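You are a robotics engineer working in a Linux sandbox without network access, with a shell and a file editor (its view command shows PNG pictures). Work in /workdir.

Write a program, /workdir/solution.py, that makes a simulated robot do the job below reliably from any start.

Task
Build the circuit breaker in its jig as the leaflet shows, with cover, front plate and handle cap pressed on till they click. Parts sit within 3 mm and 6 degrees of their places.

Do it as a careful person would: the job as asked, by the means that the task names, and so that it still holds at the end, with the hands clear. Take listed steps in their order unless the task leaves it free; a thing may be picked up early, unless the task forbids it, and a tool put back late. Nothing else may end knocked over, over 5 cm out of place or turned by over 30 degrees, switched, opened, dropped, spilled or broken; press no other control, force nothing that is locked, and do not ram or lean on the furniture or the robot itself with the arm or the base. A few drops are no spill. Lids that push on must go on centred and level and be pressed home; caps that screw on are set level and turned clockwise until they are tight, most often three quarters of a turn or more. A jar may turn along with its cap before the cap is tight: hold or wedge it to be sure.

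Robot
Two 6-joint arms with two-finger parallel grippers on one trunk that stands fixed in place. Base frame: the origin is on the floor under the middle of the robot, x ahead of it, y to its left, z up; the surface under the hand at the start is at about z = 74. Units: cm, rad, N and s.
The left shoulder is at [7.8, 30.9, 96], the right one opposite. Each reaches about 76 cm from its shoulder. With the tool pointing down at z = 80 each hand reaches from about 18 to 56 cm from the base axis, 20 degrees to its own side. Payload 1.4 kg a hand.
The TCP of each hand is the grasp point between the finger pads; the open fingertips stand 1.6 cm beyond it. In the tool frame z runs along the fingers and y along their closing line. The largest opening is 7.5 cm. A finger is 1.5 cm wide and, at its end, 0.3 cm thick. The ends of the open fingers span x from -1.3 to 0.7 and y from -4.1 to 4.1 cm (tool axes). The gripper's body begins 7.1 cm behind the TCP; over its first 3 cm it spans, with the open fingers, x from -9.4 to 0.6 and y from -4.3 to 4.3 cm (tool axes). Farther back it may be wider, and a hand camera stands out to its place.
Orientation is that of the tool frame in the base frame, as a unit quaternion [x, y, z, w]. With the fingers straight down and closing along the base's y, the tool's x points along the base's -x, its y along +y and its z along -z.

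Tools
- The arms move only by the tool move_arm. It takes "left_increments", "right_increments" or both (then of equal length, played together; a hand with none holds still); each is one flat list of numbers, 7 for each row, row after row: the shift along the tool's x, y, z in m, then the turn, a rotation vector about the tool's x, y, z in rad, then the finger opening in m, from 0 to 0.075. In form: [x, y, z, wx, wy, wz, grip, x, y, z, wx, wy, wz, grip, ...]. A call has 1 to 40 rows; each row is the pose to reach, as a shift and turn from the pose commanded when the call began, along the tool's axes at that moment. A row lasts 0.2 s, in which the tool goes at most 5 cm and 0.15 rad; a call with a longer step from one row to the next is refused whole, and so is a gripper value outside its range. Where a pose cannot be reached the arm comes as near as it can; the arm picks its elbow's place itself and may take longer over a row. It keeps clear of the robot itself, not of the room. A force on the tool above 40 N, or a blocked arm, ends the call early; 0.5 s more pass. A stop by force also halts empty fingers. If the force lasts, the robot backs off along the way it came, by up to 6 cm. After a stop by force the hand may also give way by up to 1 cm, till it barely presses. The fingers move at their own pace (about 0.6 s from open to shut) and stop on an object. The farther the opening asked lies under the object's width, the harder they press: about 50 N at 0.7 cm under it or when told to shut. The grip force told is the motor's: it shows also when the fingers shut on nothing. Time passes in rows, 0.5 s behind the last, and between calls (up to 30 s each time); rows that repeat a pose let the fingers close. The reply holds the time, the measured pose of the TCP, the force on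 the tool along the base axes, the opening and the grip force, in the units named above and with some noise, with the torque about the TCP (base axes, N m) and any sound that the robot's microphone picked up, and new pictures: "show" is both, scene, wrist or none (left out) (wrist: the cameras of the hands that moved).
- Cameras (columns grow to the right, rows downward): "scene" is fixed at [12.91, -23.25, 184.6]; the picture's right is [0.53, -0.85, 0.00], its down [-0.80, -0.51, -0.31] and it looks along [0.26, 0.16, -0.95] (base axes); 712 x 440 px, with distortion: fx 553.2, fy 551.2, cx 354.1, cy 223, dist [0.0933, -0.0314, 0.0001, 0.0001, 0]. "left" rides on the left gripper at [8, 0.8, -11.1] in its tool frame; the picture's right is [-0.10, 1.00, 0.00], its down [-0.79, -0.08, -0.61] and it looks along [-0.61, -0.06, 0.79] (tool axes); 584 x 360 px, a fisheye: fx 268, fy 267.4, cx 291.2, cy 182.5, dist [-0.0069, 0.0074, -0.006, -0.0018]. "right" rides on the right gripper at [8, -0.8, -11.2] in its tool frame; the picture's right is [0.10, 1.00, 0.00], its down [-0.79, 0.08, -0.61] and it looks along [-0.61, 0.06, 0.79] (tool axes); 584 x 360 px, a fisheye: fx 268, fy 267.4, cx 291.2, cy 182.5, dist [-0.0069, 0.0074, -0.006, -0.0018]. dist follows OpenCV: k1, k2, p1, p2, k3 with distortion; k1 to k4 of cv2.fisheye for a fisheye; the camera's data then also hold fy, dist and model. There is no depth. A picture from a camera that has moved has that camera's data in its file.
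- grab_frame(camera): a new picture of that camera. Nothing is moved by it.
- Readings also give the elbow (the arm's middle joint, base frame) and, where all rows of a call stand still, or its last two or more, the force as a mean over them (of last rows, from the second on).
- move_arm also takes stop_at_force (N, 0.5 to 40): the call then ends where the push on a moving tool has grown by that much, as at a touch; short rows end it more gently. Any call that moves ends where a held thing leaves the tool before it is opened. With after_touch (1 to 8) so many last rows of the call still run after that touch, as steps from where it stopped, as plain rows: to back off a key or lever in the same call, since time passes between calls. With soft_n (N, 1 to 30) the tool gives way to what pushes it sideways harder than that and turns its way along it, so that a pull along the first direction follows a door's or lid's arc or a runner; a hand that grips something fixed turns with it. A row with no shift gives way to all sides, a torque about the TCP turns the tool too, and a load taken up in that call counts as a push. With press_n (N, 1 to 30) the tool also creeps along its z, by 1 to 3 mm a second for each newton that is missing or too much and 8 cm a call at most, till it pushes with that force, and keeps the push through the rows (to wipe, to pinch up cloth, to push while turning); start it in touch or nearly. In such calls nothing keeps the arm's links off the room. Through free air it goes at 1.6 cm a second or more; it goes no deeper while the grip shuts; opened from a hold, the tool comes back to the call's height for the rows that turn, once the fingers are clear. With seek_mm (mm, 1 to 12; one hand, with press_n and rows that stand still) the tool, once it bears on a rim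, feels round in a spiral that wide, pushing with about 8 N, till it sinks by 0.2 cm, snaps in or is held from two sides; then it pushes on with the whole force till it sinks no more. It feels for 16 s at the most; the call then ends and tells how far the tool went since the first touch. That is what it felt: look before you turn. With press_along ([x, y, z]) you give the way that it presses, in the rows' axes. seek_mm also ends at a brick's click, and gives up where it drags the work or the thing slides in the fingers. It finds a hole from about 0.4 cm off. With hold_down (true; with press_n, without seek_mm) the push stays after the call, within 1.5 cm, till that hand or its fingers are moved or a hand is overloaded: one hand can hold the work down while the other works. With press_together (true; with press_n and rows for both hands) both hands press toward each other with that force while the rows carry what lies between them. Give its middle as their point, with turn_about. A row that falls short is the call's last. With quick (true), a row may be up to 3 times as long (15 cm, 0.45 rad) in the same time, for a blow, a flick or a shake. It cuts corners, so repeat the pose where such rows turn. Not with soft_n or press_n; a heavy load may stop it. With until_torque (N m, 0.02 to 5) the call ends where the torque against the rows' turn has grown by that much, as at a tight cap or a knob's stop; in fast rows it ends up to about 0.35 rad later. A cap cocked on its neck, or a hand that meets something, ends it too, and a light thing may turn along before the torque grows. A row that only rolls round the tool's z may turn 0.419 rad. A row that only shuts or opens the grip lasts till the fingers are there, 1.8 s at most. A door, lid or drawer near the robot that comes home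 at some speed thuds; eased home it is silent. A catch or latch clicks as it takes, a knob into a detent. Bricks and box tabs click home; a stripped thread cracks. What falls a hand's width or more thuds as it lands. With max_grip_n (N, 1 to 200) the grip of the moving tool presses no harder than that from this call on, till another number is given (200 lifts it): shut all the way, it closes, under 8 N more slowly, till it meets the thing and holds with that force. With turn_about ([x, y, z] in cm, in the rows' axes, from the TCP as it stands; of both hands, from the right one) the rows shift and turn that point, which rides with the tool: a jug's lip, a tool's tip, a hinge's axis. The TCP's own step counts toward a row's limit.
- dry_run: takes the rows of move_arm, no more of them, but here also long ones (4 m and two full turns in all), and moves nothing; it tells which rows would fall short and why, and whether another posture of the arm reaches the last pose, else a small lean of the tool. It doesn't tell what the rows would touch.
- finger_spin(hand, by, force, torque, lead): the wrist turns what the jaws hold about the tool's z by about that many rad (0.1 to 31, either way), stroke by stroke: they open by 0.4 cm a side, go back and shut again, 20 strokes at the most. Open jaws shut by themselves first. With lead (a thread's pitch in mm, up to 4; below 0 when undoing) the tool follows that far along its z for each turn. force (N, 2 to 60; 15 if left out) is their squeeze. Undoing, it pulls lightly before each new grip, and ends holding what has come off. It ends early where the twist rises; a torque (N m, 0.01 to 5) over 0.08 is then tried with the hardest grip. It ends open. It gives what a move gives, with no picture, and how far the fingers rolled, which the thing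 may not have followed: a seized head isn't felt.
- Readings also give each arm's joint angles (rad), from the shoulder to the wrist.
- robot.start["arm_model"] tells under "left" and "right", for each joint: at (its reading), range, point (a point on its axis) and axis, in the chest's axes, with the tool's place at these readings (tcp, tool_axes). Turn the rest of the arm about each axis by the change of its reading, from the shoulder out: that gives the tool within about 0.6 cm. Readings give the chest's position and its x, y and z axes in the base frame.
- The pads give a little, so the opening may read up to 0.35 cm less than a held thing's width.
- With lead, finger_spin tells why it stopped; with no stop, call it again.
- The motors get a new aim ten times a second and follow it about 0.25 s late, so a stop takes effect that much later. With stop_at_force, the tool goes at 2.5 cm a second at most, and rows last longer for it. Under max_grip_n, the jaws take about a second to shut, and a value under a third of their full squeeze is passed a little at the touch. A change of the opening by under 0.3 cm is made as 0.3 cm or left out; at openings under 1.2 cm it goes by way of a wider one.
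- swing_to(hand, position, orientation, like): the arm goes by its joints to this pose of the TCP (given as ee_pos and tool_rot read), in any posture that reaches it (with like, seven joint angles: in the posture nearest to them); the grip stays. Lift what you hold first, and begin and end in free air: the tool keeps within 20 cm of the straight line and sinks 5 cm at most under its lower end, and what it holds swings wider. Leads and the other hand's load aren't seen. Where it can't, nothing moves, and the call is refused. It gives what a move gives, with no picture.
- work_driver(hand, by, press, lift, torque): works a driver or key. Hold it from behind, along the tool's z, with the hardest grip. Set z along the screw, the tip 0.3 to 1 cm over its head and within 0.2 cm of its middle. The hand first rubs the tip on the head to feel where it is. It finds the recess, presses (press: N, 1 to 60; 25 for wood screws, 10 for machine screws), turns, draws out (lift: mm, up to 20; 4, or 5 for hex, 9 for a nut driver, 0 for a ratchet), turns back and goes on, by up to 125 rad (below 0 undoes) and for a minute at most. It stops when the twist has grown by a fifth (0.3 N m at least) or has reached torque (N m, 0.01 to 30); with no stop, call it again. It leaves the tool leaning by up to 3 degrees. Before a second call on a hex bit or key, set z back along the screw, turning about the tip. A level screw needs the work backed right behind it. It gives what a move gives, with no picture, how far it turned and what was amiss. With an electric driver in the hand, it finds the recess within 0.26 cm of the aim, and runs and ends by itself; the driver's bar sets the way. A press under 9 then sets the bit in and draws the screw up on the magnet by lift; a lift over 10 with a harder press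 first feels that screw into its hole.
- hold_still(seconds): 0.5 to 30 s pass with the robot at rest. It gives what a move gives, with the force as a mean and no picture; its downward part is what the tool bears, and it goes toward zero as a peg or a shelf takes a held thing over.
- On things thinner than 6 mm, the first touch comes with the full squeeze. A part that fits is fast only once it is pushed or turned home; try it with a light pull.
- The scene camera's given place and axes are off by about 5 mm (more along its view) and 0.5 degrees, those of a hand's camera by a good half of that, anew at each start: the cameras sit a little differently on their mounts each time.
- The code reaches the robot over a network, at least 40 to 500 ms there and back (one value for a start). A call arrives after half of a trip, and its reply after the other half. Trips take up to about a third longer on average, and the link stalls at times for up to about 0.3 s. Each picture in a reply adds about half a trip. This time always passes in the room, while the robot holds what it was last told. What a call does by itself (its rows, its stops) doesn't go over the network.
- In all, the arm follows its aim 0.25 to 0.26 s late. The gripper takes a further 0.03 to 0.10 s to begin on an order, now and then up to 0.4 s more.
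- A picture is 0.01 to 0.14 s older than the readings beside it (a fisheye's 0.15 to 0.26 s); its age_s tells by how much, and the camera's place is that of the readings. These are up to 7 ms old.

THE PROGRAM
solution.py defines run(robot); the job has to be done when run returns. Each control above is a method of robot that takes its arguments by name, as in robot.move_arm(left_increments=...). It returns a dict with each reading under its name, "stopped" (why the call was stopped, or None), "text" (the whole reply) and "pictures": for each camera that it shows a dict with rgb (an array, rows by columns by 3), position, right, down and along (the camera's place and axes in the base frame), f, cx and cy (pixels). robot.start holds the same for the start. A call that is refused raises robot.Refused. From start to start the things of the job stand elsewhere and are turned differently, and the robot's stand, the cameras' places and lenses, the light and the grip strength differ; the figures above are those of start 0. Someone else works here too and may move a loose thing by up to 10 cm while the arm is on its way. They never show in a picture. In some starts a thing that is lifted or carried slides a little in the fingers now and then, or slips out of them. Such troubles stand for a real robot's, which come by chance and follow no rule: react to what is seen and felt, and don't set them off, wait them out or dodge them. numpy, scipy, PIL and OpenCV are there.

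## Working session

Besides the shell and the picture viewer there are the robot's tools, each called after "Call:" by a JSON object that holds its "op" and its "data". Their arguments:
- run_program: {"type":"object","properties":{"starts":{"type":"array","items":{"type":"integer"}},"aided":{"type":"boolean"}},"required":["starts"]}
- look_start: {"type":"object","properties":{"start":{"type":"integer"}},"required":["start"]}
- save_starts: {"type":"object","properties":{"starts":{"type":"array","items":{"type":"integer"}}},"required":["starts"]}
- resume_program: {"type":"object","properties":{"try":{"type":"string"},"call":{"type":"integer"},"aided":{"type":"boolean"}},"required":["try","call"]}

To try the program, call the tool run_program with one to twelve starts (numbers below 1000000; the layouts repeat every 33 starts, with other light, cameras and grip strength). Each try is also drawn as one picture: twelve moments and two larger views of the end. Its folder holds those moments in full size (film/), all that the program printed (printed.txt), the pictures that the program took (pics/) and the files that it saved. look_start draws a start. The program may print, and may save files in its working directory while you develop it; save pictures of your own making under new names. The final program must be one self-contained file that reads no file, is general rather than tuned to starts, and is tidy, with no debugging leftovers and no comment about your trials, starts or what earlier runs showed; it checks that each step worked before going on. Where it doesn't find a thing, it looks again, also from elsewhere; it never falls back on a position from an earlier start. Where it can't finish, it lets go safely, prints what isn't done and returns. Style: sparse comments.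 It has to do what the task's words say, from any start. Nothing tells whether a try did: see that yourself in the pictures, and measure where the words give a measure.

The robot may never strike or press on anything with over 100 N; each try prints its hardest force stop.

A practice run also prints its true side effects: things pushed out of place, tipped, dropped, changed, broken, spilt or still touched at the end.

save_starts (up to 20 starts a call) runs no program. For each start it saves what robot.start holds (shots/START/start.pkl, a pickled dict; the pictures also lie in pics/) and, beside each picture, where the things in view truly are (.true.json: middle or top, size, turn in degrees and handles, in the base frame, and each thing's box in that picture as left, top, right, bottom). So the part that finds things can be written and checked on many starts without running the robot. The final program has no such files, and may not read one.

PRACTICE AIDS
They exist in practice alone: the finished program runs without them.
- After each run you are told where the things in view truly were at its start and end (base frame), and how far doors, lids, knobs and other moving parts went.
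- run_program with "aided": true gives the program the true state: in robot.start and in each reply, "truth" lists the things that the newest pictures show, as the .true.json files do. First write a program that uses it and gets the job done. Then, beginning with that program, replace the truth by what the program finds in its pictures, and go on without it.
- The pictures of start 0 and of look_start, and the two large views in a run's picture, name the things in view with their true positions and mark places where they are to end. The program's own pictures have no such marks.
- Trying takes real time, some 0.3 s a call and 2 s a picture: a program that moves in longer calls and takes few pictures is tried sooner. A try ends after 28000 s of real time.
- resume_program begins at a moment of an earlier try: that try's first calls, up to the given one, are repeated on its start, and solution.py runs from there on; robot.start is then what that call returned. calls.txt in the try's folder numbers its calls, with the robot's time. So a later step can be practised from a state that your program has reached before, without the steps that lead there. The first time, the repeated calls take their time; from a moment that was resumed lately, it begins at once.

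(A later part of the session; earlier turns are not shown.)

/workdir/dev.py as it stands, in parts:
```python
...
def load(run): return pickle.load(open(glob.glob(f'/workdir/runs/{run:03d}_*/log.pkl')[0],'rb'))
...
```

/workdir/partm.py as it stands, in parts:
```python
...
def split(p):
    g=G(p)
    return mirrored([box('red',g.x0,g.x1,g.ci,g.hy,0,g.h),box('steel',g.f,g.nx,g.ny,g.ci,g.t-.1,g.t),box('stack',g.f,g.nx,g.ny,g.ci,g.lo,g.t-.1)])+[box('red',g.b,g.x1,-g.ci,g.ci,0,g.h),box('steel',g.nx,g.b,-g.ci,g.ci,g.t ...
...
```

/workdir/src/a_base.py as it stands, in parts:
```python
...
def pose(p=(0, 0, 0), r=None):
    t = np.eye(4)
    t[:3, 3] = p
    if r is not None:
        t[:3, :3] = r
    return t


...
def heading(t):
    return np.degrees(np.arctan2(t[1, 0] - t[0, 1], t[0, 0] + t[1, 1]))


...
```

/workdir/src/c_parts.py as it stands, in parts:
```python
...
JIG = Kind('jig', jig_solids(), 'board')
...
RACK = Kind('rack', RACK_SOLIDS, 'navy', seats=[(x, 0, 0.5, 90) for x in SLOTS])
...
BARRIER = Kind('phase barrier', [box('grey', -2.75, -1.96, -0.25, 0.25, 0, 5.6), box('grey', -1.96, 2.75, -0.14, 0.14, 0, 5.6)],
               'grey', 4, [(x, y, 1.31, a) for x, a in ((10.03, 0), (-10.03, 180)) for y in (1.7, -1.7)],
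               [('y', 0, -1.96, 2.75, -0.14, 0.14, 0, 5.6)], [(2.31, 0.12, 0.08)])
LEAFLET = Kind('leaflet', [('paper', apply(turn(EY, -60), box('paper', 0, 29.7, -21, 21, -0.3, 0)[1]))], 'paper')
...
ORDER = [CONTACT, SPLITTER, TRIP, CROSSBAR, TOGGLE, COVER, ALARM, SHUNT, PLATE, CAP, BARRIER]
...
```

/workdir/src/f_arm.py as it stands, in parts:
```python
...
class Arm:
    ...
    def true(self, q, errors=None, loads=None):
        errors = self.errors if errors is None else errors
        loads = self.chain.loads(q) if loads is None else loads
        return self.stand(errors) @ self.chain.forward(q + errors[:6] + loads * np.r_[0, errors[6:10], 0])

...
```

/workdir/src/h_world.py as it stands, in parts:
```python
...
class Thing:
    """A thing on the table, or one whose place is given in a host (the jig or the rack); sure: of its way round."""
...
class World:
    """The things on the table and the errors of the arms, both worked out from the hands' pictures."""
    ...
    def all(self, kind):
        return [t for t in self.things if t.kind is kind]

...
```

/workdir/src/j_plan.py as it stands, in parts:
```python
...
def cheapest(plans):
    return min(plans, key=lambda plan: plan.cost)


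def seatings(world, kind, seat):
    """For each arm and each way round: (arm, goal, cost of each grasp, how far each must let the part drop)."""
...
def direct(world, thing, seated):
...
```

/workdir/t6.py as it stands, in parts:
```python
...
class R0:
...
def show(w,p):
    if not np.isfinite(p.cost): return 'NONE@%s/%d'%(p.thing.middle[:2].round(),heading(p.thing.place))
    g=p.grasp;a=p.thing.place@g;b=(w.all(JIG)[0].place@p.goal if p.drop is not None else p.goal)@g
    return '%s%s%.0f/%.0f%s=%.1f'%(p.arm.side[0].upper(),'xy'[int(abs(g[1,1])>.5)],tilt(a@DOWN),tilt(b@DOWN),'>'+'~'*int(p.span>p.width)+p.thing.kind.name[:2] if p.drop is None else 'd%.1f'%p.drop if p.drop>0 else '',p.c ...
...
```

Call:
{"op": "run_program", "data": {"starts": [59,38,40,48]}}

```text
start 59: the program ran to its end; ended at 1669 s after 724 calls; force stops 0; side effects: none; picture: runs/016_start59/film.png
truly, at the start (base frame, cm): fixed contact middle [43.0, 1.6, 75.7], turned -83.0 degrees; splitter pack middle [43.6, -25.3, 76.0], turned -141.0 degrees; trip unit middle [51.9, -22.1, 76.2], turned -95.0 degrees; fixed contact middle [39.8, 8.8, 75.7], turned 19.0 degrees; splitter pack middle [45.6, 6.7, 76.0], turned 169.0 degrees; trip unit middle [43.8, -33.1, 76.2], turned 44.0 degrees; fixed contact middle [25.5, -12.3, 75.7], turned -149.0 degrees; splitter pack middle [52.7, 8.9, 76.0], turned -17.0 degrees; trip unit middle [32.6, -54.3, 76.2], turned 172.0 degrees; contact crossbar middle [29.8, 5.7, 75.3], turned -23.0 degrees; toggle mechanism middle [36.8, 32.5, 77.8], turned -116.0 degrees; alarm switch middle [39.6, -49.1, 75.1], turned -170.0 degrees; shunt release middle [52.6, -45.2, 75.1], turned 95.0 degrees; phase barrier middle [36.1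, 24.0, 77.3], turned 0.0 degrees; phase barrier middle [38.7, 24.0, 77.3], turned 0.0 degrees; phase barrier middle [41.3, 24.0, 77.3], turned 0.0 degrees
truly, at the end (base frame, cm): fixed contact middle [45.2, -10.1, 77.0], turned -90.0 degrees; splitter pack middle [44.8, -10.0, 77.8], turned -90.0 degrees; trip unit middle [34.6, -6.7, 77.5], turned -90.0 degrees; fixed contact middle [45.2, -13.4, 77.0], turned -90.0 degrees; splitter pack middle [44.8, -6.6, 77.8], turned -90.0 degrees; trip unit middle [34.6, -13.4, 77.5], turned -90.0 degrees; fixed contact middle [45.2, -6.6, 77.0], turned -90.0 degrees; splitter pack middle [44.7, -13.4, 77.8], turned -90.0 degrees; trip unit middle [34.6, -10.1, 77.5], turned -90.0 degrees; contact crossbar middle [41.7, -10.1, 77.5], turned -89.0 degrees; toggle mechanism middle [39.8, -10.1, 79.0], turned -89.0 degrees; alarm switch middle [40.0, -6.7, 80.3], turned -90.0 degrees; shunt release middle [40.1, -13.4, 80.8], turned -90.0 degrees; phase barrier middle [36.1, 24.0, 77.3], turned 0.0 degrees; phase barrier middle [38.7, 24.0, 77.3], turned 0.0 degrees; phase barrier middle [41.3, 24.0, 77.3], turned 0.0 degrees
129 TROUBLE the splitter pack sits badly in the fingers
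297    DOES NOT SIT
304    DOES NOT SIT
331    DOES NOT SIT
338    DOES NOT SIT
373    DOES NOT SIT
380    DOES NOT SIT
428 TROUBLE the front plate does not go in
476 TROUBLE the front plate does not go in
524 TROUBLE the front plate does not go in
572 TROUBLE the front plate does not go in
620 TROUBLE the front plate does not go in
668 TROUBLE the front plate does not go in
716 TROUBLE the front plate does not go in
Stopped: the front plate does not go in. Not fitted: front plate, handle cap, phase barrier, phase barrier, phase barrier, phase barrier.
Not sure: the shunt release may not sit right.
calls 724 pictures 184 real 2315 cpu 106

start 38: the program ran to its end; ended at 1476 s after 627 calls; force stops 0; side effects: none; picture: runs/016_start38/film.png
truly, at the start (base frame, cm): fixed contact middle [55.6, 3.2, 75.7], turned 94.0 degrees; splitter pack middle [25.0, 1.9, 76.0], turned 19.0 degrees; trip unit middle [58.6, -49.0, 76.2], turned -96.0 degrees; fixed contact middle [57.5, 13.9, 75.7], turned -93.0 degrees; splitter pack middle [46.6, 7.1, 76.0], turned -41.0 degrees; trip unit middle [26.3, -22.9, 76.2], turned -112.0 degrees; fixed contact middle [54.4, -9.2, 75.7], turned 9.0 degrees; splitter pack middle [51.6, 23.9, 76.0], turned 168.0 degrees; trip unit middle [55.2, -22.5, 76.2], turned 63.0 degrees; contact crossbar middle [32.7, -4.1, 75.3], turned 81.0 degrees; toggle mechanism middle [27.8, 20.3, 77.8], turned 0.0 degrees; alarm switch middle [52.2, -32.8, 75.1], turned 55.0 degrees; shunt release middle [51.3, -43.7, 75.1], turned 25.0 degrees; phase barrier middle [36.1, 14.0, 77.3], turned 0.0 degrees; phase barrier middle [38.7, 14.0, 77.3], turned 0.0 degrees; phase barrier middle [41.3, 14.0, 77.3], turned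 0.0 degrees
truly, at the end (base frame, cm): fixed contact middle [45.2, -16.7, 77.0], turned -90.0 degrees; trip unit middle [34.6, -23.4, 77.5], turned -90.0 degrees; fixed contact middle [45.2, -23.5, 77.0], turned -90.0 degrees; trip unit middle [34.6, -20.0, 77.5], turned -90.0 degrees; fixed contact middle [45.2, -20.0, 77.0], turned -90.0 degrees; trip unit middle [34.6, -16.7, 77.5], turned -90.0 degrees; phase barrier middle [50.1, -18.3, 78.0], turned -90.0 degrees; phase barrier middle [50.1, -21.8, 78.0], turned -90.0 degrees; phase barrier middle [31.4, 1.0, 74.2], turned 150.0 degrees; phase barrier middle [30.0, -18.4, 78.0], turned 90.0 degrees; vented cover middle [40.0, -20.0, 79.3], turned -90.0 degrees; front plate middle [40.0, -20.0, 81.1], turned -89.0 degrees; handle cap middle [40.1, -20.0, 83.1], turned -90.0 degrees
172 TROUBLE the splitter pack slipped out of the fingers
284 TROUBLE the fingers do not get down round the toggle mechanism
300 TROUBLE the fingers do not get down round the toggle mechanism
460 TROUBLE the front plate does not go in
578    DOES NOT SIT
619 TROUBLE the phase barrier is not where it was
626 TROUBLE it cannot be taken hold of where it lies
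626 TROUBLE it cannot be taken hold of where it lies
626 TROUBLE it cannot be taken hold of where it lies
626 TROUBLE it cannot be taken hold of where it lies
626 TROUBLE it cannot be taken hold of where it lies
626 TROUBLE it cannot be taken hold of where it lies
Stopped: it cannot be taken hold of where it lies. Not fitted: phase barrier.
calls 627 pictures 162 real 1722 cpu 129

start 40: the program ran to its end; ended at 1817 s after 749 calls; force stops 0; side effects: none; picture: runs/016_start40/film.png
truly, at the start (base frame, cm): fixed contact middle [56.2, 13.1, 75.7], turned -123.0 degrees; splitter pack middle [65.7, 14.7, 76.0], turned -61.0 degrees; trip unit middle [58.8, -25.5, 76.2], turned 126.0 degrees; fixed contact middle [42.1, 14.3, 75.7], turned -28.0 degrees; splitter pack middle [28.2, 16.5, 76.0], turned -98.0 degrees; trip unit middle [50.8, -34.3, 76.2], turned 126.0 degrees; fixed contact middle [64.7, 29.4, 75.7], turned -180.0 degrees; splitter pack middle [46.5, 5.4, 76.0], turned -163.0 degrees; trip unit middle [49.4, -23.8, 76.2], turned -105.0 degrees; contact crossbar middle [29.9, -4.9, 75.3], turned -111.0 degrees; toggle mechanism middle [61.6, -5.3, 77.8], turned -30.0 degrees; alarm switch middle [59.7, -11.8, 75.1], turned -27.0 degrees; shunt release middle [52.3, -45.0, 75.1], turned -73.0 degrees; phase barrier middle [41.1, 24.0, 77.3], turned 0.0 degrees; phase barrier middle [43.7, 24.0, 77.3], turned 0.0 degrees; phase barrier middle [46.3, 24.0, 77.3], turned 0.0 degrees
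truly, at the end (base frame, cm): fixed contact middle [50.2, -6.6, 77.0], turned -90.0 degrees; trip unit middle [39.6, -13.3, 77.5], turned -90.0 degrees; fixed contact middle [50.2, -10.0, 77.0], turned -90.0 degrees; trip unit middle [39.6, -6.5, 77.5], turned -90.0 degrees; fixed contact middle [50.2, -13.4, 77.0], turned -90.0 degrees; trip unit middle [39.6, -10.0, 77.5], turned -90.0 degrees; phase barrier middle [33.8, 9.7, 74.2], turned -133.0 degrees; phase barrier middle [46.6, 4.5, 74.2], turned -118.0 degrees; phase barrier middle [34.7, 18.8, 74.2], turned -118.0 degrees; phase barrier middle [19.6, 8.9, 4.8], turned -105.0 degrees; vented cover middle [45.0, -10.0, 79.3], turned -90.0 degrees; front plate middle [45.0, -10.0, 81.1], turned -90.0 degrees; handle cap middle [45.1, -10.0, 83.1], turned -89.0 degrees
133 TROUBLE the fingers do not get down round the splitter pack
147 TROUBLE the fingers do not get down round the splitter pack
380 TROUBLE the alarm switch does not go in
401    DOES NOT SIT
408    DOES NOT SIT
454    DOES NOT SIT
461    DOES NOT SIT
506 TROUBLE the alarm switch does not go in
528    DOES NOT SIT
535    DOES NOT SIT
553    DOES NOT SIT
560    DOES NOT SIT
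579    DOES NOT SIT
586    DOES NOT SIT
669 TROUBLE the phase barrier is not where it was
693 TROUBLE the phase barrier is not where it was
717 TROUBLE the phase barrier is not where it was
741 TROUBLE the phase barrier is not where it was
748 TROUBLE it cannot be taken hold of where it lies
748 TROUBLE it cannot be taken hold of where it lies
748 TROUBLE it cannot be taken hold of where it lies
Stopped: it cannot be taken hold of where it lies. Not fitted: phase barrier, phase barrier, phase barrier, phase barrier.
Not sure: the alarm switch may not sit right.
calls 749 pictures 191 real 2126 cpu 143

start 48: the program ran to its end; ended at 1835 s after 729 calls; force stops 0; side effects: none; picture: runs/016_start48/film.png
truly, at the start (base frame, cm): fixed contact middle [39.4, 1.5, 75.7], turned -110.0 degrees; splitter pack middle [52.7, -4.3, 76.0], turned -162.0 degrees; trip unit middle [41.4, -47.7, 76.2], turned 64.0 degrees; fixed contact middle [45.8, 28.0, 75.7], turned -145.0 degrees; splitter pack middle [64.9, 6.0, 76.0], turned 57.0 degrees; trip unit middle [54.9, -19.3, 76.2], turned -50.0 degrees; fixed contact middle [52.5, 9.0, 75.7], turned 155.0 degrees; splitter pack middle [28.4, -6.5, 76.0], turned -158.0 degrees; trip unit middle [47.1, -29.9, 76.2], turned -77.0 degrees; contact crossbar middle [28.2, 2.2, 75.3], turned -146.0 degrees; toggle mechanism middle [46.8, -0.4, 77.8], turned 162.0 degrees; alarm switch middle [54.7, -27.1, 75.1], turned 32.0 degrees; shunt release middle [38.0, -57.6, 75.1], turned -155.0 degrees; phase barrier middle [36.1, 19.0, 77.3], turned 0.0 degrees; phase barrier middle [38.7, 19.0, 77.3], turned 0.0 degrees; phase barrier middle [41.3, 19.0, 77.3], turned 0.0 degrees
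truly, at the end (base frame, cm): fixed contact middle [45.2, -15.0, 77.0], turned -90.0 degrees; trip unit middle [34.5, -11.6, 77.5], turned -90.0 degrees; fixed contact middle [45.2, -18.5, 77.0], turned -90.0 degrees; trip unit middle [34.6, -18.5, 77.5], turned -90.0 degrees; fixed contact middle [45.2, -11.7, 77.0], turned -90.0 degrees; trip unit middle [34.6, -15.1, 77.5], turned -90.0 degrees; toggle mechanism middle [39.9, -15.1, 79.0], turned -90.0 degrees; phase barrier middle [36.1, 19.0, 77.3], turned 0.0 degrees; phase barrier middle [38.7, 19.0, 77.3], turned 0.0 degrees; phase barrier middle [41.3, 19.0, 77.3], turned 0.0 degrees; phase barrier middle [43.9, 19.0, 77.3], turned 0.0 degrees; vented cover middle [40.0, -15.0, 79.3], turned -90.0 degrees; front plate middle [40.0, -15.0, 81.1], turned -90.0 degrees; handle cap middle [41.1, -0.2, 75.1], turned 180.0 degrees
139 TROUBLE the splitter pack sits badly in the fingers
157 TROUBLE the splitter pack sits badly in the fingers
183 TROUBLE something stands next to the splitter pack
192 TROUBLE something stands next to the splitter pack
336    DOES NOT SIT
343    DOES NOT SIT
452 TROUBLE the handle cap is not where it was
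474 TROUBLE the handle cap is not where it was
496 TROUBLE the handle cap is not where it was
577 TROUBLE the handle cap does not go in
625 TROUBLE the handle cap does not go in
673 TROUBLE the handle cap does not go in
721 TROUBLE the handle cap does not go in
Stopped: the handle cap does not go in. Not fitted: handle cap, phase barrier, phase barrier, phase barrier, phase barrier.
calls 729 pictures 201 real 2353 cpu 117
```

View /workdir/runs/016_start38/film.png

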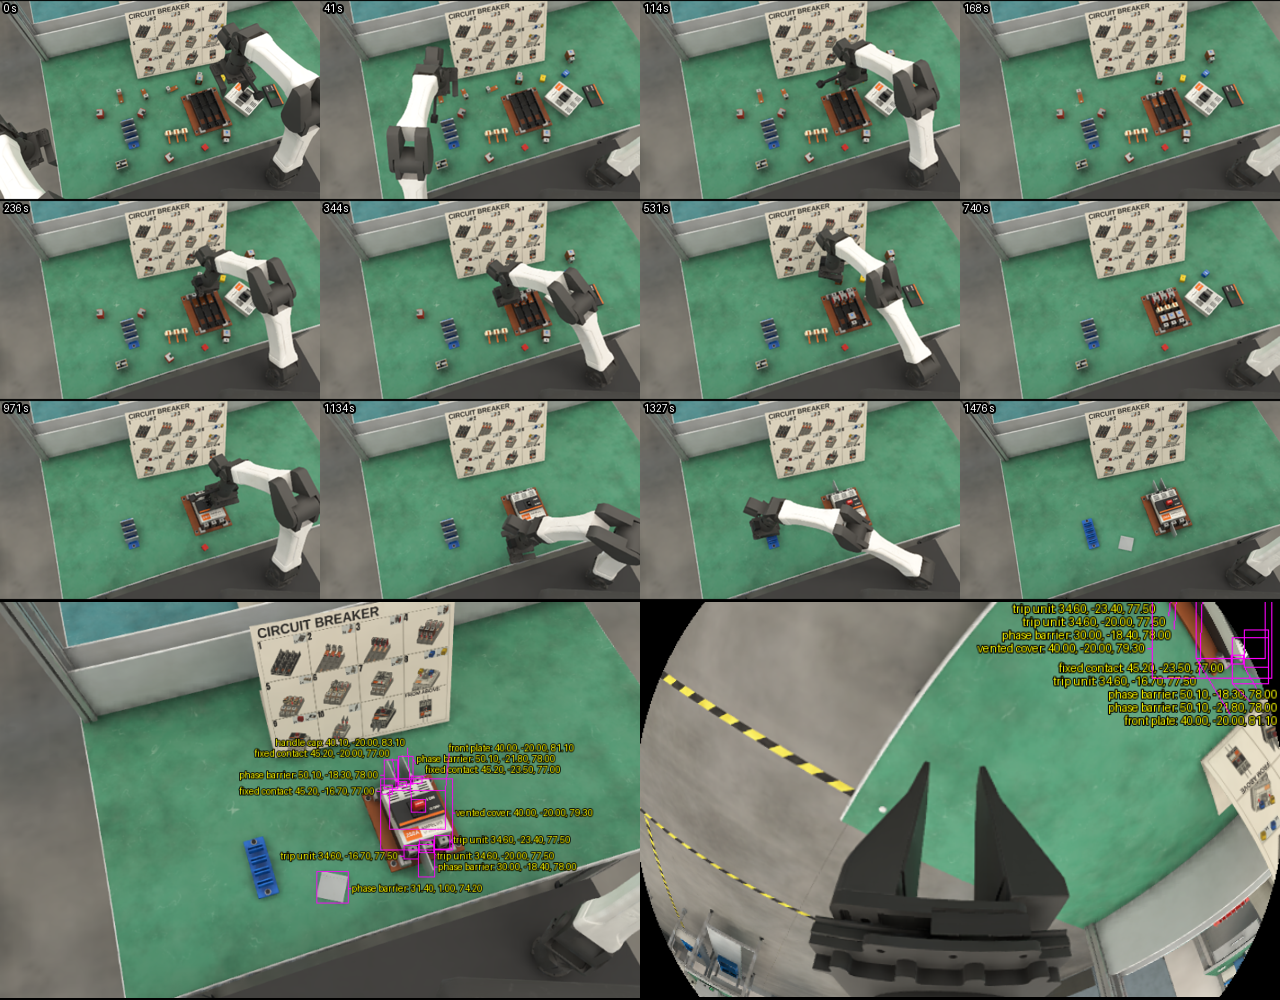

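```bash
cd /workdir && awk '$1>=335' runs/016_start38/say.txt | grep -v "rehearsed" | cut -c1-140 | awk '!($1>420 && $1<458)' | sed 's/  */ /g'
```

```text
335 at [ 0.01 -0.05 0. ] [-0.32 -0.05 -0.16] [-0.4 0.9 0.9]
336 grip 3.55 of 3.56
337 held 0.77 [ 0.04 -0.03 -0.02] [0.42 0.04 0.07] bias 0.02
340 hand 0.80 [-0. 0.01 -0. ] [0.08 0.02 0. ] moved 0.01
340 jig 0.71 366 [ 0.11 -0.23 -0.11] [ 0. 0.06 -0.1 ]
341 peck [0.11 0.08 1.22] [ 0.41 0.02 -0.09] 1.20 [ 1.3 0.5 -0.4] False
342 peck [-0. 0.06 0.12] [ 0.49 0.12 -0.09] 0.00 [0.1 1.1 1.7] False
343 peck [0.02 0.03 0.02] [ 0.49 -0.04 -0.09] -0.90 [1.7 2.6 6.9] False
343 aim [-0. -0.] through 0.99 drop 0.00
344 HEARD snap None
344 pressed 20 [ 0.7 1.3 17.7] True
345 end [ 0.15 -0.08 -0.14]
349 jig 0.79 498 [ 0.12 -0.22 -0.07] [-0.13 0.18 -0.09]
349 sits 0.90 [ 0.03 0.03 -0. ] [ 0.14 -0.13 0.02] by size 0.06
349 MARK alarm switch 0
351 sight 1.25+0.83 [ 0.42 -0.26 -0.5 ] -0.9
351 examine alarm switch [9.12 6.15]
351 alarm switch [0. 3.42 5.17] alar [ 50. -34.] Rx0/0d0.1=1.5
354 sight 1.21+0.78 [ 0.49 -0.13 -0.22] 1.1
355 at [-0.18 -0.21 -0.1 ] [ 0.45 -0.19 0.07] [-0.2 1.2 1.1]
356 at [ 0.09 0.02 -0.07] [ 0.04 -0.16 0.08] [0.2 1. 0.7]
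357 grip 2.89 of 3.00
358 held 0.70 [0.03 0. 0.09] [-0. -0.06 0.01] bias -0.11
361 hand 0.69 [-1.58 -0. 1.02] [-0.01 17.36 0.02] moved 0.31
361 jig 0.80 576 [ 0.05 0.1 -0.08] [ 0.08 0.08 -0.08]
361 host 0.95 476 [ 0.06 -0.02 0. ] [0. 0. 0.13]
362 peck [-0.01 0.09 1.01] [ 0.11 -0.06 0.14] 0.33 [0.3 1.3 6.2] False
362 aim [-0. -0.] through 0.00 drop 0.00
363 hand 0.57 [-0.13 0. -0.01] [-0.01 2.59 0.02] moved 0.05
363 jig 0.86 539 [ 0.1 -0.01 -0.24] [-0.21 0.05 -0.05]
363 host 0.88 343 [ 0.05 -0.04 0. ] [0. 0. 0.07]
364 peck [-0. 0.03 1.12] [ 0.13 -0.21 0.21] 0.33 [1.3 1.5 6.5] False
364 aim [-0. -0.08] through 0.00 drop 0.00
365 peck [-0.13 -0.28 0.43] [-0.6 0.32 -0.11] 0.33 [-0.1 -0.8 1.3] False
366 peck [-0.1 -0.27 0.22] [-0.61 0.34 -0.03] -0.90 [-0.3 0.1 7.2] False
366 aim [-0. -0.12] through 0.13 drop 0.00
367 peck [-0.1 -0.2 0.5] [-0.35 0.11 0.09] 0.33 [-0.7 -0.7 1.8] False
368 peck [-0.07 -0.23 0.22] [-0.52 0.11 0.09] -0.90 [-0.7 0.4 8. ] False
368 aim [-0. -0.16] through 0.79 drop 0.00
369 hand 0.65 [-0.07 -0. -0. ] [-0.01 1.29 0.03] moved 0.02
369 jig 0.80 597 [ 0.08 0.09 -0.29] [-0.14 0.13 -0.02]
369 host 0.91 393 [ 0.05 -0.02 0. ] [0.01 0. 0.08]
370 peck [-0.05 -0.14 0.5 ] [-0.41 0.32 0.12] 0.33 [0.6 0.3 0.7] False
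371 peck [-0.03 -0.15 0.28] [-0.41 0.16 0.14] -0.90 [-0.8 0.4 7.7] False
371 aim [-0.04 -0.28] through 0.80 drop 0.02
372 peck [-0.05 -0.1 0.61] [-0.43 -0.02 0.09] 0.33 [-1.2 -0.1 0.8] False
373 peck [-0.03 -0.13 0.3 ] [-0.59 -0.01 0.09] -0.90 [-1.1 -0.9 7.3] False
373 aim [-0.04 -0.28] through 0.67 drop 0.02
374 peck [0.18 0.26 1.17] [0.25 0. 0.24] 0.33 [0.9 0.6 7.5] False
374 aim [-0. -0.32] through 0.00 drop 0.02
375 hand 0.65 [-0.03 0. -0.06] [-0. 1.38 -0.02] moved 0.02
375 jig 0.87 539 [ 0.1 -0.02 -0.25] [-0.21 0.11 -0.09]
375 host 0.90 342 [ 0.05 -0.04 0. ] [0. 0. 0.13]
376 peck [0.04 0.11 1.08] [ 0.17 -0. 0.27] 0.33 [0.2 0.1 5.1] False
376 aim [-0. -0.32] through 0.00 drop 0.05
377 peck [-0.08 -0.08 0.54] [-0.5 0.17 0.33] 0.33 [0.1 0. 2.3] False
378 peck [-0.01 -0.09 0.33] [-0.5 -0.03 0.04] -0.90 [1. 1.3 9.1] False
378 aim [-0. -0.28] through 0.98 drop 0.05
378 end [ 0.12 -0.38 0.09]
382 jig 0.88 544 [-0.03 0.04 -0.09] [-0.22 0.22 0.16]
382 host 0.92 445 [ 0.05 -0.02 0. ] [0. 0. 0.08]
382 sits 0.70 [ 0.01 0.23 -0.01] [0.67 0.27 1.42] by size 0.09
382 MARK shunt release 0
384 sight 1.16+0.79 [-0.07 -0.32 -0.23] 0.3
384 examine shunt release [7.46 8.73]
384 shunt release [ 0. -3.42 5.17] shun [ 50. -45.] Rx0/0d0.1=1.3
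387 sight 0.82+0.91 [ 0.48 -0.13 -0.44] -0.1
388 at [0.04 0.03 0.05] [ 0.04 -0.25 0.01] [-0.3 -0.2 1.1]
389 grip 2.92 of 3.00
390 held 0.52 [-0.03 0. 0.01] [-0.02 0. 0.04] bias -0.03
393 hand 0.67 [ 0.12 -0.01 0.05] [-0. -3.81 -0. ] moved 0.07
393 jig 0.73 181 [ 0.11 0.04 -0.13] [ 0.2 0.06 -0.3 ]
393 host 0.89 583 [ 0.06 -0.02 0. ] [ 0. -0. 0.31]
394 peck [-0.08 -0.05 0.34] [0.02 0.26 0.21] 0.33 [-0.5 0.2 0.5] False
395 peck [-0.1 -0. 0.19] [0.27 0.18 0.2 ] -0.90 [-1.4 -0.3 9.7] False
395 aim [-0. -0.] through 0.99 drop 0.28
395 end [0.09 0.01 0.07]
399 jig 0.74 199 [ 0.17 0.11 -0.06] [ 0.25 0.05 -0.21]
399 host 0.83 598 [ 0.07 -0.01 0. ] [-0. -0. 0.33]
399 sits 0.96 [-0.06 0.03 0. ] [2.77 0.25 0.16] by size -0.17
399 MARK front plate 0
399 front plate [0. 0. 6.4] fron [ 36. -52.] Rx0/0=1.2
402 sight 1.17+0.74 [-0. 0.01 -0.18] -0.4
403 at [ 0. -0.01 -0.01] [-0.06 -0.11 0.19] [0. 0.8 1.4]
404 grip 5.33 of 5.40
405 held 0.73 [0.03 0.01 0.09] [-0.01 -0.13 0.17] bias -0.12
408 hand 0.82 [ 0. -0.01 0.28] [ 0.06 -0.27 -0.06] moved 0.15
408 jig 0.81 437 [ 0.11 0.1 -0.12] [ 0.24 -0.01 -0.05]
408 host 0.90 496 [ 0.07 -0.01 0. ] [0. 0. 0.1]
409 peck [0.02 0.02 0.35] [ 0.21 0.11 -0.13] 0.05 [0.6 0.9 3. ] False
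410 peck [0.02 0.03 0.3 ] [ 0.21 0.12 -0.13] -0.50 [-1.5 0. 6.1] False
410 aim [-0. -0.] through 0.64 drop 0.00
411 hand 0.66 [-0.05 -0. 0.14] [ 0.04 0.17 -0.13] moved 0.04
411 jig 0.82 426 [ 0.13 0.06 -0.22] [ 0.19 0.04 -0.03]
411 host 0.83 500 [ 0.07 -0.01 0. ] [0. 0. 0.12]
412 peck [-0.01 0.05 0.38] [-0.01 0.11 0.01] 0.05 [-0.3 0.7 3.9] False
413 peck [0.01 0.08 0.34] [0.16 0.11 0. ] -0.50 [ 0.3 -0.7 7.5] False
413 aim [-0. -0.] through 0.50 drop 0.00
414 peck [-0.04 0.02 0.38] [ 0.08 0.52 -0.08] 0.05 [0.3 0.4 4.6] False
415 peck [0.02 0.06 0.3 ] [ 0.33 0.27 -0. ] -0.50 [0.7 0.3 7.7] False
415 aim [-0. -0.] through 0.59 drop 0.00
416 peck [0.02 0.08 0.36] [ 0.07 0.35 -0.08] 0.05 [ 0. -0.3 4. ] False
417 peck [0.03 0.09 0.31] [ 0.24 0.35 -0. ] -0.50 [-0.2 0.1 7.2] False
417 aim [-0. -0.] through 0.50 drop 0.00
418 hand 0.66 [-0.08 -0. 0.14] [ 0.04 0.03 -0.06] moved 0.01
418 jig 0.84 422 [ 0.14 0.04 -0.22] [ 0.2 0.05 -0.03]
418 host 0.83 492 [ 0.07 -0.01 0. ] [0. 0. 0.13]
419 peck [-0.01 0.1 0.4 ] [ 0.51 0.11 -0.07] 0.05 [-0.6 0.3 3.1] False
420 peck [0.01 0.1 0.35] [ 0.43 0.04 -0.07] -0.50 [-0.9 0.2 6.2] False
420 aim [-0. -0.] through 0.45 drop 0.00
458 peck [-0.02 0.04 0.37] [0.34 0.01 0.01] 0.05 [-2.1 0.3 5.6] False
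459 peck [0.03 0.07 0.33] [ 0.5 -0.15 0.01] -0.50 [-1.4 0. 6.2] False
459 aim [-0. 0.04] through 0.53 drop 0.00
460 peck [ 0.07 -0.12 0.63] [ 0.36 0.32 -0.07] 0.05 [ 0.2 -0.9 5.5] False
460 aim [-0. 0.04] through 0.45 drop 0.00
460 TROUBLE the front plate does not go in
460 MARK front plate 1
463 hand 0.88 [-0.09 0.01 0.18] [-0.02 -0.25 0.22] moved 0.02
464 down [ 0.06 -0.05 -0.06] [1.6 0.7 5.4]
467 front plate [0. 0. 6.4] fron [ 40. -40.] Rx10/10=1.5
470 sight 1.16+0.75 [-0.06 0.1 -0.1 ] 0.1
471 at [ 0.18 0.01 -0.06] [0.04 0.03 0.12] [0.6 0.3 0.9]
472 grip 5.33 of 5.40
473 held 0.76 [-0.15 0.01 0.07] [ 0.03 0.33 -0.07] bias -0.14
476 hand 0.69 [ 0.02 -0.01 -0.01] [ 0.07 0.04 -0. ] moved 0.02
476 jig 0.84 472 [ 0.14 0.06 -0.06] [ 0.51 0.22 -0.08]
476 host 0.85 456 [ 0.06 -0.03 0. ] [-0. 0. 0.3]
477 peck [-0.01 0.01 0.14] [0.06 0.12 0.15] 0.05 [ 0. -0.2 3.5] False
478 peck [0.02 0.02 0.07] [0.14 0.04 0.14] -0.50 [-0.1 -0.7 6. ] False
478 aim [-0. -0.] through 0.90 drop 0.00
479 HEARD snap None
479 pressed 20 [-1.5 0.5 20. ] True
480 end [ 0.21 0.07 -0.05]
484 jig 0.81 467 [ 0.12 0.09 -0.02] [0.64 0.15 0. ]
484 host 0.81 503 [ 0.07 -0.03 0. ] [-0. 0. 0.3]
484 sits 0.72 [-0.03 0. -0.01] [-0.27 1.14 0.5 ] by size 0.03
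484 MARK handle cap 0
486 sight 1.28+0.89 [-0.06 0.05 0.11] -0.1
486 examine handle cap [ 0. -1.5 0. 0. ]
488 sight 1.13+0.85 [ 0.14 -0.2 0.09] -0.0
488 examine handle cap [ 0. -1.5 -1.5 0. ]
490 sight 1.23+0.99 [-0.06 0.21 0.02] 0.2
490 examine handle cap [ 0.08 -1.5 -1.5 0. ]
492 sight 1.13+0.85 [-0.08 -0.15 0.01] -0.4
492 examine handle cap [ 0.08 -1.5 -3. 0. ]
494 sight 1.24+1.00 [ 0.1 -0.06 0.1 ] -0.3
494 examine handle cap [ 0.08 -3. -3. 0. ]
497 sight 1.29+1.00 [-0.09 0.14 0.13] 0.5
497 examine handle cap [ 0.9 -3. -3. 0. ]
499 sight 1.27+1.00 [0.1 0.02 0.4 ] 0.1
499 examine handle cap [ 0.9 -4.5 -3. 0. ]
501 sight 1.13+1.00 [-0.21 -0.04 0.23] 0.1
501 examine handle cap [ 0.9 -4.5 -3. -1.5]
501 handle cap [-0.02 0. 7.9 ] hand [ 24. -14.] Ry0/0>[28. 9.]=5.0
505 sight 1.16+1.00 [0.06 0.18 0.04] 0.1
506 at [ 0. -0.11 0.04] [ 0.04 0.14 -0.07] [-0.6 1.6 2. ]
507 grip 2.11 of 2.18
508 held 0.78 [-0.08 -0.02 0.01] [ 0.01 -0.01 -0.04] bias 0.01
511 hand 0.68 [ 0.05 -0. -0.1 ] [ 0. -0.14 -0.01] moved 0.01
512 down [0.05 0.09 0.14] [-0.6 -0.2 4.7]
515 MARK handle cap 0
515 handle cap [-0.02 0. 7.9 ] hand [28. 11.] Ly40/36>[28. 10.]=3.3
519 sight 1.10+0.81 [0.13 0.17 0.1 ] 0.2
520 at [ 0.02 -0.21 0.05] [ 0.38 0.06 -0.12] [0.4 0.6 2.3]
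521 grip 2.11 of 2.18
522 held 0.73 [-0.23 -0.01 0.17] [ 0. -0.06 -0. ] bias -0.01
525 hand 1.00 [ 0.1 -0. -0.15] [ 0. -2.04 0.01] moved 0.05
526 down [-0.23 -0.01 -0.21] [-0.4 1.3 4.8]
529 MARK handle cap 0
529 handle cap [-0.02 0. 7.9 ] hand [27. 10.] Rx0/0=0.7
533 sight 1.04+0.92 [0.14 0.48 0.13] 1.4
534 at [ 0.04 -0.04 0. ] [0.26 0.04 0.09] [0.6 0.3 2.5]
535 grip 1.33 of 1.30
536 held 0.39 [-0.05 -0. -0.03] [ 0. -0. 0.] bias 0.00
539 hand 0.56 [ 0.15 -0.03 -0.48] [ 0.03 5.94 -0.04] moved 0.10
539 jig 0.75 621 [ 0.14 -0.23 -0.18] [ 0.13 0.05 -0.02]
539 host 0.00 6 [0.12 0.07 0. ] [-0. -0. 0.19]
540 peck [ 0.03 -0.02 0.33] [-0.21 -0.07 -0.09] -0.04 [0.1 0.6 3.9] False
541 peck [ 0.02 -0.02 0.21] [-0.13 -0.15 -0.1 ] -0.90 [-0.5 1.6 9.4] False
541 aim [-0. -0.] through 0.98 drop 0.00
542 HEARD snap None
542 pressed 20 [-0.3 -0.3 19.9] True
543 end [ 0.24 -0.23 0.03]
547 jig 0.75 635 [ 0.13 -0.17 -0.03] [ 0.1 -0.03 -0.01]
547 host 0.00 0 [0.12 0.07 0. ] [-0. 0. 0.19]
547 sits 0.62 [0.04 0.05 0. ] [ 0.5 -0.04 0.89] by size 0.00
547 MARK phase barrier 0
547 phase barrier [10.03 1.7 1.31] phas [36. 13.] Ry20/20=1.1
550 sight 0.32+0.74 [-0.1 -0.3 0.11] 1.8
551 at [-0.08 -0.05 -0.06] [-0.01 -0.27 0.07] [ 0.2 -0.9 0.8]
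552 grip 0.18 of 0.28
553 held 0.50 [ 0.18 -0.03 -0.17] [ 0. 0.01 -0.14] bias 0.13
556 hand 0.76 [-0.24 0.02 0.07] [-0.11 -2.02 0.19] moved 0.25
556 jig 0.97 59 [ 0. -0.13 -0.19] [-0.01 0.02 -0.17]
557 peck [-0.02 -0.04 1.42] [-0.03 0.17 0.19] 1.41 [0.2 0.3 1.6] False
558 peck [ 0.03 -0.01 0.06] [-0.02 0.31 0.07] -0.90 [0.3 1.3 9. ] False
558 aim [-0. -0.] through 0.99 drop 0.00
558 end [ 0.03 -0.14 -0.13]
562 jig 0.89 44 [ 0. -0.02 -0.03] [-0.03 0. -0.04]
562 sits 0.81 [0.28 0.05 0. ] [ 0.89 0.01 -0.28] by size 0.16
562 MARK phase barrier 0
562 phase barrier [10.03 -1.7 1.31] phas [38. 13.] Ry20/20=1.2
565 sight 0.43+0.73 [-0.07 -0.28 0.17] 1.9
566 at [-0.35 -0.02 -0.55] [ 0.36 -0.03 -0.05] [2.5 3.8 1.2]
567 at [-0.23 -0.1 -0.32] [ 0.05 -0.28 -0.31] [-0.2 0.1 1. ]
568 grip 0.15 of 0.28
569 held 0.40 [ 0.14 -0.02 -0.1 ] [ 0.03 0.01 -0.17] bias 0.03
572 hand 0.73 [-0.21 0.02 0.16] [-0.11 -1.57 0.22] moved 0.19
572 jig 0.80 58 [ 0.02 -0.14 -0.17] [ 0.06 0.01 -0.12]
573 peck [ 0.02 -0.05 1.53] [0.03 0.2 0.12] 1.41 [0.2 0.1 1.2] False
574 peck [ 0.07 -0.05 0. ] [0.02 0.23 0.12] -0.90 [-0.9 1.2 7.4] False
574 aim [-0. -0.] through 0.99 drop 0.00
574 end [ 0.08 -0.19 -0.17]
578 jig 0.89 60 [ 0.05 -0.1 -0.13] [ 0.05 0.01 -0.17]
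578 sits 0.77 [0.32 0.01 0. ] [ 1.06 0.14 -0.18] by size 0.23
578 DOES NOT SIT
581 pressed 8 [-0.3 0.6 8.3] False
585 jig 0.93 59 [ 0.04 0.05 -0.08] [0.04 0.01 0. ]
585 sits 0.72 [ 0.25 -0.01 0. ] [ 1.08 0.37 -0.12] by size 0.20
585 MARK phase barrier 0
585 phase barrier [-10.03 1.7 1.31] phas [44. 13.] Ly20/20=1.7
589 sight 0.45+0.70 [ 0. -0.07 0.06] 1.6
590 at [ 0.05 -0.04 0.05] [0.11 0.29 0.17] [0. 0. 0.7]
591 grip 0.37 of 0.28
592 held 0.64 [0.07 0.01 0.04] [ 0.02 -0. 0.04] bias -0.00
596 hand 0.71 [ 0.01 0. -0.03] [ 0. -0.48 0. ] moved 0.03
596 jig 0.82 331 [-0.11 0.05 0.14] [-0.23 0.06 -0.17]
597 peck [-0.02 0.04 1.47] [0.2 0.06 0.11] 1.41 [0.9 0.4 0.4] False
598 peck [-0.22 -0.01 0.01] [0.11 1.23 0.11] -0.90 [-0.8 -1.5 5.1] False
598 aim [-0. -0.] through 0.93 drop 0.00
598 end [-0.33 0.03 0.14]
602 jig 0.83 337 [-0.3 0.02 0.25] [-0.44 -0.1 -0.01]
602 sits 0.52 [-0.05 0.08 0.02] [ 0.84 1.88 -0.08] by size 0.02
602 MARK phase barrier 0
602 phase barrier [-10.03 -1.7 1.31] phas [41. 13.] Ly0/0>[32. 3.]=2.0
605 sight 0.41+0.88 [0.12 0.18 0.08] 1.8
606 at [-0.04 -0.02 -0.01] [-0.04 -0.16 0.09] [0.9 0.1 1.7]
607 grip 0.18 of 0.28
608 held 0.52 [-0.11 0. 0.02] [0.02 0.02 0. ] bias 0.06
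611 hand 0.51 [ 0. -0. -0.01] [0. 0.03 0.02] moved 0.00
612 down [ 0.05 -0.04 0.01] [ 0.9 -0.8 5.7]
615 MARK phase barrier 0
615 phase barrier [-10.03 -1.7 1.31] phas [33. 3.] Ry0/0=0.5
619 sight 0.02+0.30 [-1.63 0.26 0. ] -1.5
619 TROUBLE the phase barrier is not where it was
619 MARK phase barrier 1
626 still there? phase barrier [32.55 2.97 76.8 ] -0.20
626 looked again; missing []
626 TROUBLE it cannot be taken hold of where it lies
626 MARK phase barrier 2
626 TROUBLE it cannot be taken hold of where it lies
626 MARK phase barrier 3
626 TROUBLE it cannot be taken hold of where it lies
626 MARK phase barrier 4
626 TROUBLE it cannot be taken hold of where it lies
626 MARK phase barrier 5
626 TROUBLE it cannot be taken hold of where it lies
626 MARK phase barrier 6
626 TROUBLE it cannot be taken hold of where it lies
```

```bash
cd /workdir && ls stock | tr '\n' ' '; python - <<'E'
import json,glob
j=json.load(open('/workdir/shots/0/pics/000_scene.true.json'))
j=j if isinstance(j,list) else j.get('things',j)
print(len(j),j[-1])
for s in range(33):
    o=[]
    for c in('scene','left','right'):
        j=json.load(open(f'/workdir/shots/{s}/pics/000_{c}.true.json'));j=j if isinstance(j,list) else j.get('things',j)
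        o+=[(t['name'],tuple(t['centre'][:2])) for t in j if 'barrier' in t['name'] or 'base' in t['name'] or 'jig' in t['name']]
    print(s,sorted(set(o))[:1],end='; ')
E
./py <<'E'
for f in sorted(glob.glob('stock/*.pkl')):
    d=pickle.load(open(f,'rb'));print(f[6:-4],[(k,p[:2,3].round(1),round(heading(p))) for k,p in d['things'] if k in('jig','rack')])
E
```

```text
13.pkl 15.pkl 2.pkl 20.pkl 23.pkl 26.pkl 31.pkl 32.pkl 5.pkl 7.pkl 9.pkl 16 {'name': 'phase barrier', 'centre': [46.3, 29.0, 77.3], 'size': [0.5, 5.5, 5.6], 'yaw': 0.0, 'tilt': 0, 'foot_top_z': [74.5, 80.1], 'box': [220, 113, 247, 139]}
0 [('phase barrier', (41.1, 29.0))]; 1 [('phase barrier', (41.1, 19.0))]; 2 [('phase barrier', (46.1, 24.0))]; 3 [('phase barrier', (36.1, 14.0))]; 4 [('phase barrier', (41.1, 29.0))]; 5 [('phase barrier', (36.1, 14.0))]; 6 [('phase barrier', (46.1, 14.0))]; 7 [('phase barrier', (41.1, 24.0))]; 8 [('phase barrier', (41.1, 29.0))]; 9 [('phase barrier', (41.1, 29.0))]; 10 [('phase barrier', (41.1, 19.0))]; 11 [('phase barrier', (46.1, 14.0))]; 12 [('phase barrier', (36.1, 24.0))]; 13 [('phase barrier', (51.1, 29.0))]; 14 [('phase barrier', (36.1, 19.0))]; 15 [('phase barrier', (36.1, 19.0))]; 16 [('phase barrier', (41.1, 19.0))]; 17 [('phase barrier', (41.1, 29.0))]; 18 [('phase barrier', (41.1, 29.0))]; 19 [('phase barrier', (36.1, 29.0))]; 20 [('phase barrier', (41.1, 29.0))]; 21 [('phase barrier', (41.1, 24.0))]; 22 [('phase barrier', (46.1, 29.0))]; 23 [('phase barrier', (36.1, 24.0))]; 24 [('phase barrier', (41.1, 29.0))]; 25 [('phase barrier', (36.1, 29.0))]; 26 [('phase barrier', (36.1, 24.0))]; 27 [('phase barrier', (41.1, 24.0))]; 28 [('phase barrier', (46.1, 24.0))]; 29 [('phase barrier', (41.1, 29.0))]; 30 [('phase barrier', (46.1, 19.0))]; 31 [('phase barrier',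 (36.1, 24.0))]; 32 [('phase barrier', (51.1, 29.0))]; 13 [('jig', array([54.6, -6. ]), -1), ('rack', array([55.1, 28. ]), 178)]
15 [('jig', array([ 38.9, -14.6]), 1), ('rack', array([38.7, 19.3]), 1)]
2 [('jig', array([49.7, -9.5]), 1), ('rack', array([49.1, 24.5]), -179)]
20 [('jig', array([44.8, -6.3]), -2), ('rack', array([45.8, 28. ]), -1)]
23 [('jig', array([39.8, -9.1]), 2), ('rack', array([38.5, 25.2]), -178)]
26 [('jig', array([38.7, -9.5]), 1), ('rack', array([38. , 24.7]), -179)]
31 [('jig', array([39.3, -8.9]), 2), ('rack', array([38.5, 25.3]), 1)]
32 [('jig', array([55.5, -3.2]), 2), ('rack', array([54.1, 30.7]), -180)]
5 [('jig', array([ 39. , -20.8]), -1), ('rack', array([39.6, 13.3]), -1)]
7 [('jig', array([ 45.2, -10.8]), 0), ('rack', array([45.5, 23.4]), -180)]
9 [('jig', array([45.3, -5. ]), 0), ('rack', array([45.4, 29. ]), 179)]
```

```bash
cd /workdir && cat > t19.py <<'E'
from t6 import *
def made(x,y):
    w=World(R0(0));jig=Thing(JIG,pose((x,y,74)));rack=Thing(RACK,pose((x,y+34,74)))
    w.things=[jig,rack,Thing(LEAFLET,pose((x+23,y+10,74)))]+[Thing(BARRIER,s,rack) for s in RACK.seats]+[Thing(k,s,jig) for k in ORDER[:-1] for s in k.seats]
    return w
if __name__=='__main__':
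  for x,y in ((40,-20),(40,-15),(40,-10),(40,-5),(45,-15),(45,-10),(45,-5),(50,-20),(50,-15),(50,-10),(50,-5),(55,-5)):
    w=made(x,y);o=[]
    for seat in BARRIER.seats:
        s=seatings(w,BARRIER,seat);P=[direct(w,t,s) for t in w.all(BARRIER)]
        o.append(show(w,cheapest(P)).split('@')[0]+'('+' '.join('%.0f'%p.cost for p in P)+') seat '+'/'.join('%.1f'%c.min() for _,_,c,_ in s))
    print(x,y,' | '.join(o))
E
python t19.py; ./py <<'E'
for f in sorted(glob.glob('stock/*.pkl')):
    d=pickle.load(open(f,'rb'));print(f[6:-4],[(k,p[:2,3].round(1),round(heading(p))) for k,p in d['things'] if k in('jig','leaflet')],end=' ')
E
```

```text
40 -20 Ry20/20=1.2(1 1 2 2) seat inf/0.4 | Ry20/20=1.2(1 1 2 2) seat inf/0.4 | Ly10/10=1.0(1 1 1 1) seat 0.7/0.4 | NONE(inf inf inf inf) seat inf/0.4
40 -15 Ry30/30=2.0(2 2 3 3) seat 3.9/0.5 | Ry30/30=2.0(2 2 3 3) seat inf/0.5 | Ly10/10=0.7(1 1 1 1) seat 0.6/0.4 | Ly10/10=0.9(1 1 1 1) seat 0.7/0.4
40 -10 Ry35/35=2.8(3 3 3 3) seat 1.9/0.6 | Ry35/35=2.8(3 4 5 inf) seat 2.5/0.5 | Ly0/0=0.6(1 1 1 1) seat 0.4/0.4 | Ly0/0=0.7(1 1 1 1) seat 0.5/0.4
40 -5 Ly20/20=1.9(2 2 2 2) seat 1.4/0.8 | Ly30/30=2.2(2 2 2 2) seat 1.5/0.6 | Ly0/0=0.6(1 1 1 1) seat 0.4/0.4 | Ly0/0=0.6(1 1 1 1) seat 0.4/0.4
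45 -15 Ry35/35=2.7(3 4 5 inf) seat inf/0.8 | Ry35/35=2.7(3 4 5 inf) seat inf/0.7 | Ly20/20=1.2(1 1 1 1) seat 0.9/0.4 | Ly10/10=1.5(1 1 1 1) seat 1.2/0.4
45 -10 Ly40/40=4.4(5 inf 5 4) seat 2.9/0.8 | Ry45/45=5.1(5 inf inf inf) seat inf/0.8 | Ly10/10=0.7(1 1 1 1) seat 0.5/0.4 | Ly10/10=1.0(1 1 1 1) seat 0.8/0.4
45 -5 Ly35/35=2.8(3 3 3 3) seat 1.9/1.4 | Ly40/40=3.5(4 4 4 4) seat 2.4/0.9 | Ly0/0=0.6(1 1 1 1) seat 0.4/0.4 | Ly0/0=0.6(1 1 1 1) seat 0.5/0.4
50 -20 Ry35/35=2.7(3 4 6 inf) seat inf/1.0 | Ry35/35=2.7(3 4 6 inf) seat inf/0.9 | Ly20/20=2.8(3 3 3 3) seat 2.4/0.4 | Ly40/40=4.7(5 5 5 5) seat 3.4/0.4
50 -15 Ry45/45=5.1(5 inf inf inf) seat inf/1.4 | Ry45/45=5.1(5 inf inf inf) seat inf/1.1 | Ly30/30=2.1(2 2 2 2) seat 1.5/0.4 | Ly20/20=3.0(3 3 3 3) seat 2.3/0.4
50 -10 NONE(inf inf inf inf) seat inf/1.5 | NONE(inf inf inf inf) seat inf/1.4 | Ly10/10=1.2(1 1 1 1) seat 0.8/0.4 | Ly20/20=1.6(2 2 2 2) seat 1.3/0.4
50 -5 Ly40/40=4.6(5 5 5 5) seat 3.4/1.9 | NONE(inf inf inf inf) seat inf/1.5 | Ly10/10=0.7(1 1 1 1) seat 0.5/0.4 | Ly10/10=0.8(1 1 1 1) seat 0.6/0.4
55 -5 NONE(inf inf inf inf) seat inf/3.7 | NONE(inf inf inf inf) seat inf/2.5 | Ly10/10=1.2(1 1 1 inf) seat 0.8/0.5 | Ly20/20=1.3(1 1 1 inf) seat 1.0/0.5
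13 [('jig', array([54.6, -6. ]), -1), ('leaflet', array([75.8, -8. ]), -2)] 15 [('jig', array([ 38.9, -14.6]), 1), ('leaflet', array([ 58. , -20.8]), 2)] 2 [('jig', array([49.7, -9.5]), 1), ('leaflet', array([72.5, -9.5]), 0)] 20 [('jig', array([44.8, -6.3]), -2), ('leaflet', array([66.5, -1. ]), -8)] 23 [('jig', array([39.8, -9.1]), 2), ('leaflet', array([ 60. , -17.5]), 5)] 26 [('jig', array([38.7, -9.5]), 1), ('leaflet', array([58.2, -1.2]), 3)] 31 [('jig', array([39.3, -8.9]), 2), ('leaflet', array([ 59.5, -10.5]), 3)] 32 [('jig', array([55.5, -3.2]), 2), ('leaflet', array([74.,  1.]), -1)] 5 [('jig', array([ 39. , -20.8]), -1), ('leaflet', array([ 61.5, -18.5]), -5)] 7 [('jig', array([ 45.2, -10.8]), 0), ('leaflet', array([ 68., -19.]), 5)] 9 [('jig', array([45.3, -5. ]), 0), ('leaflet', array([68. , -6.2]), 8)] 
```

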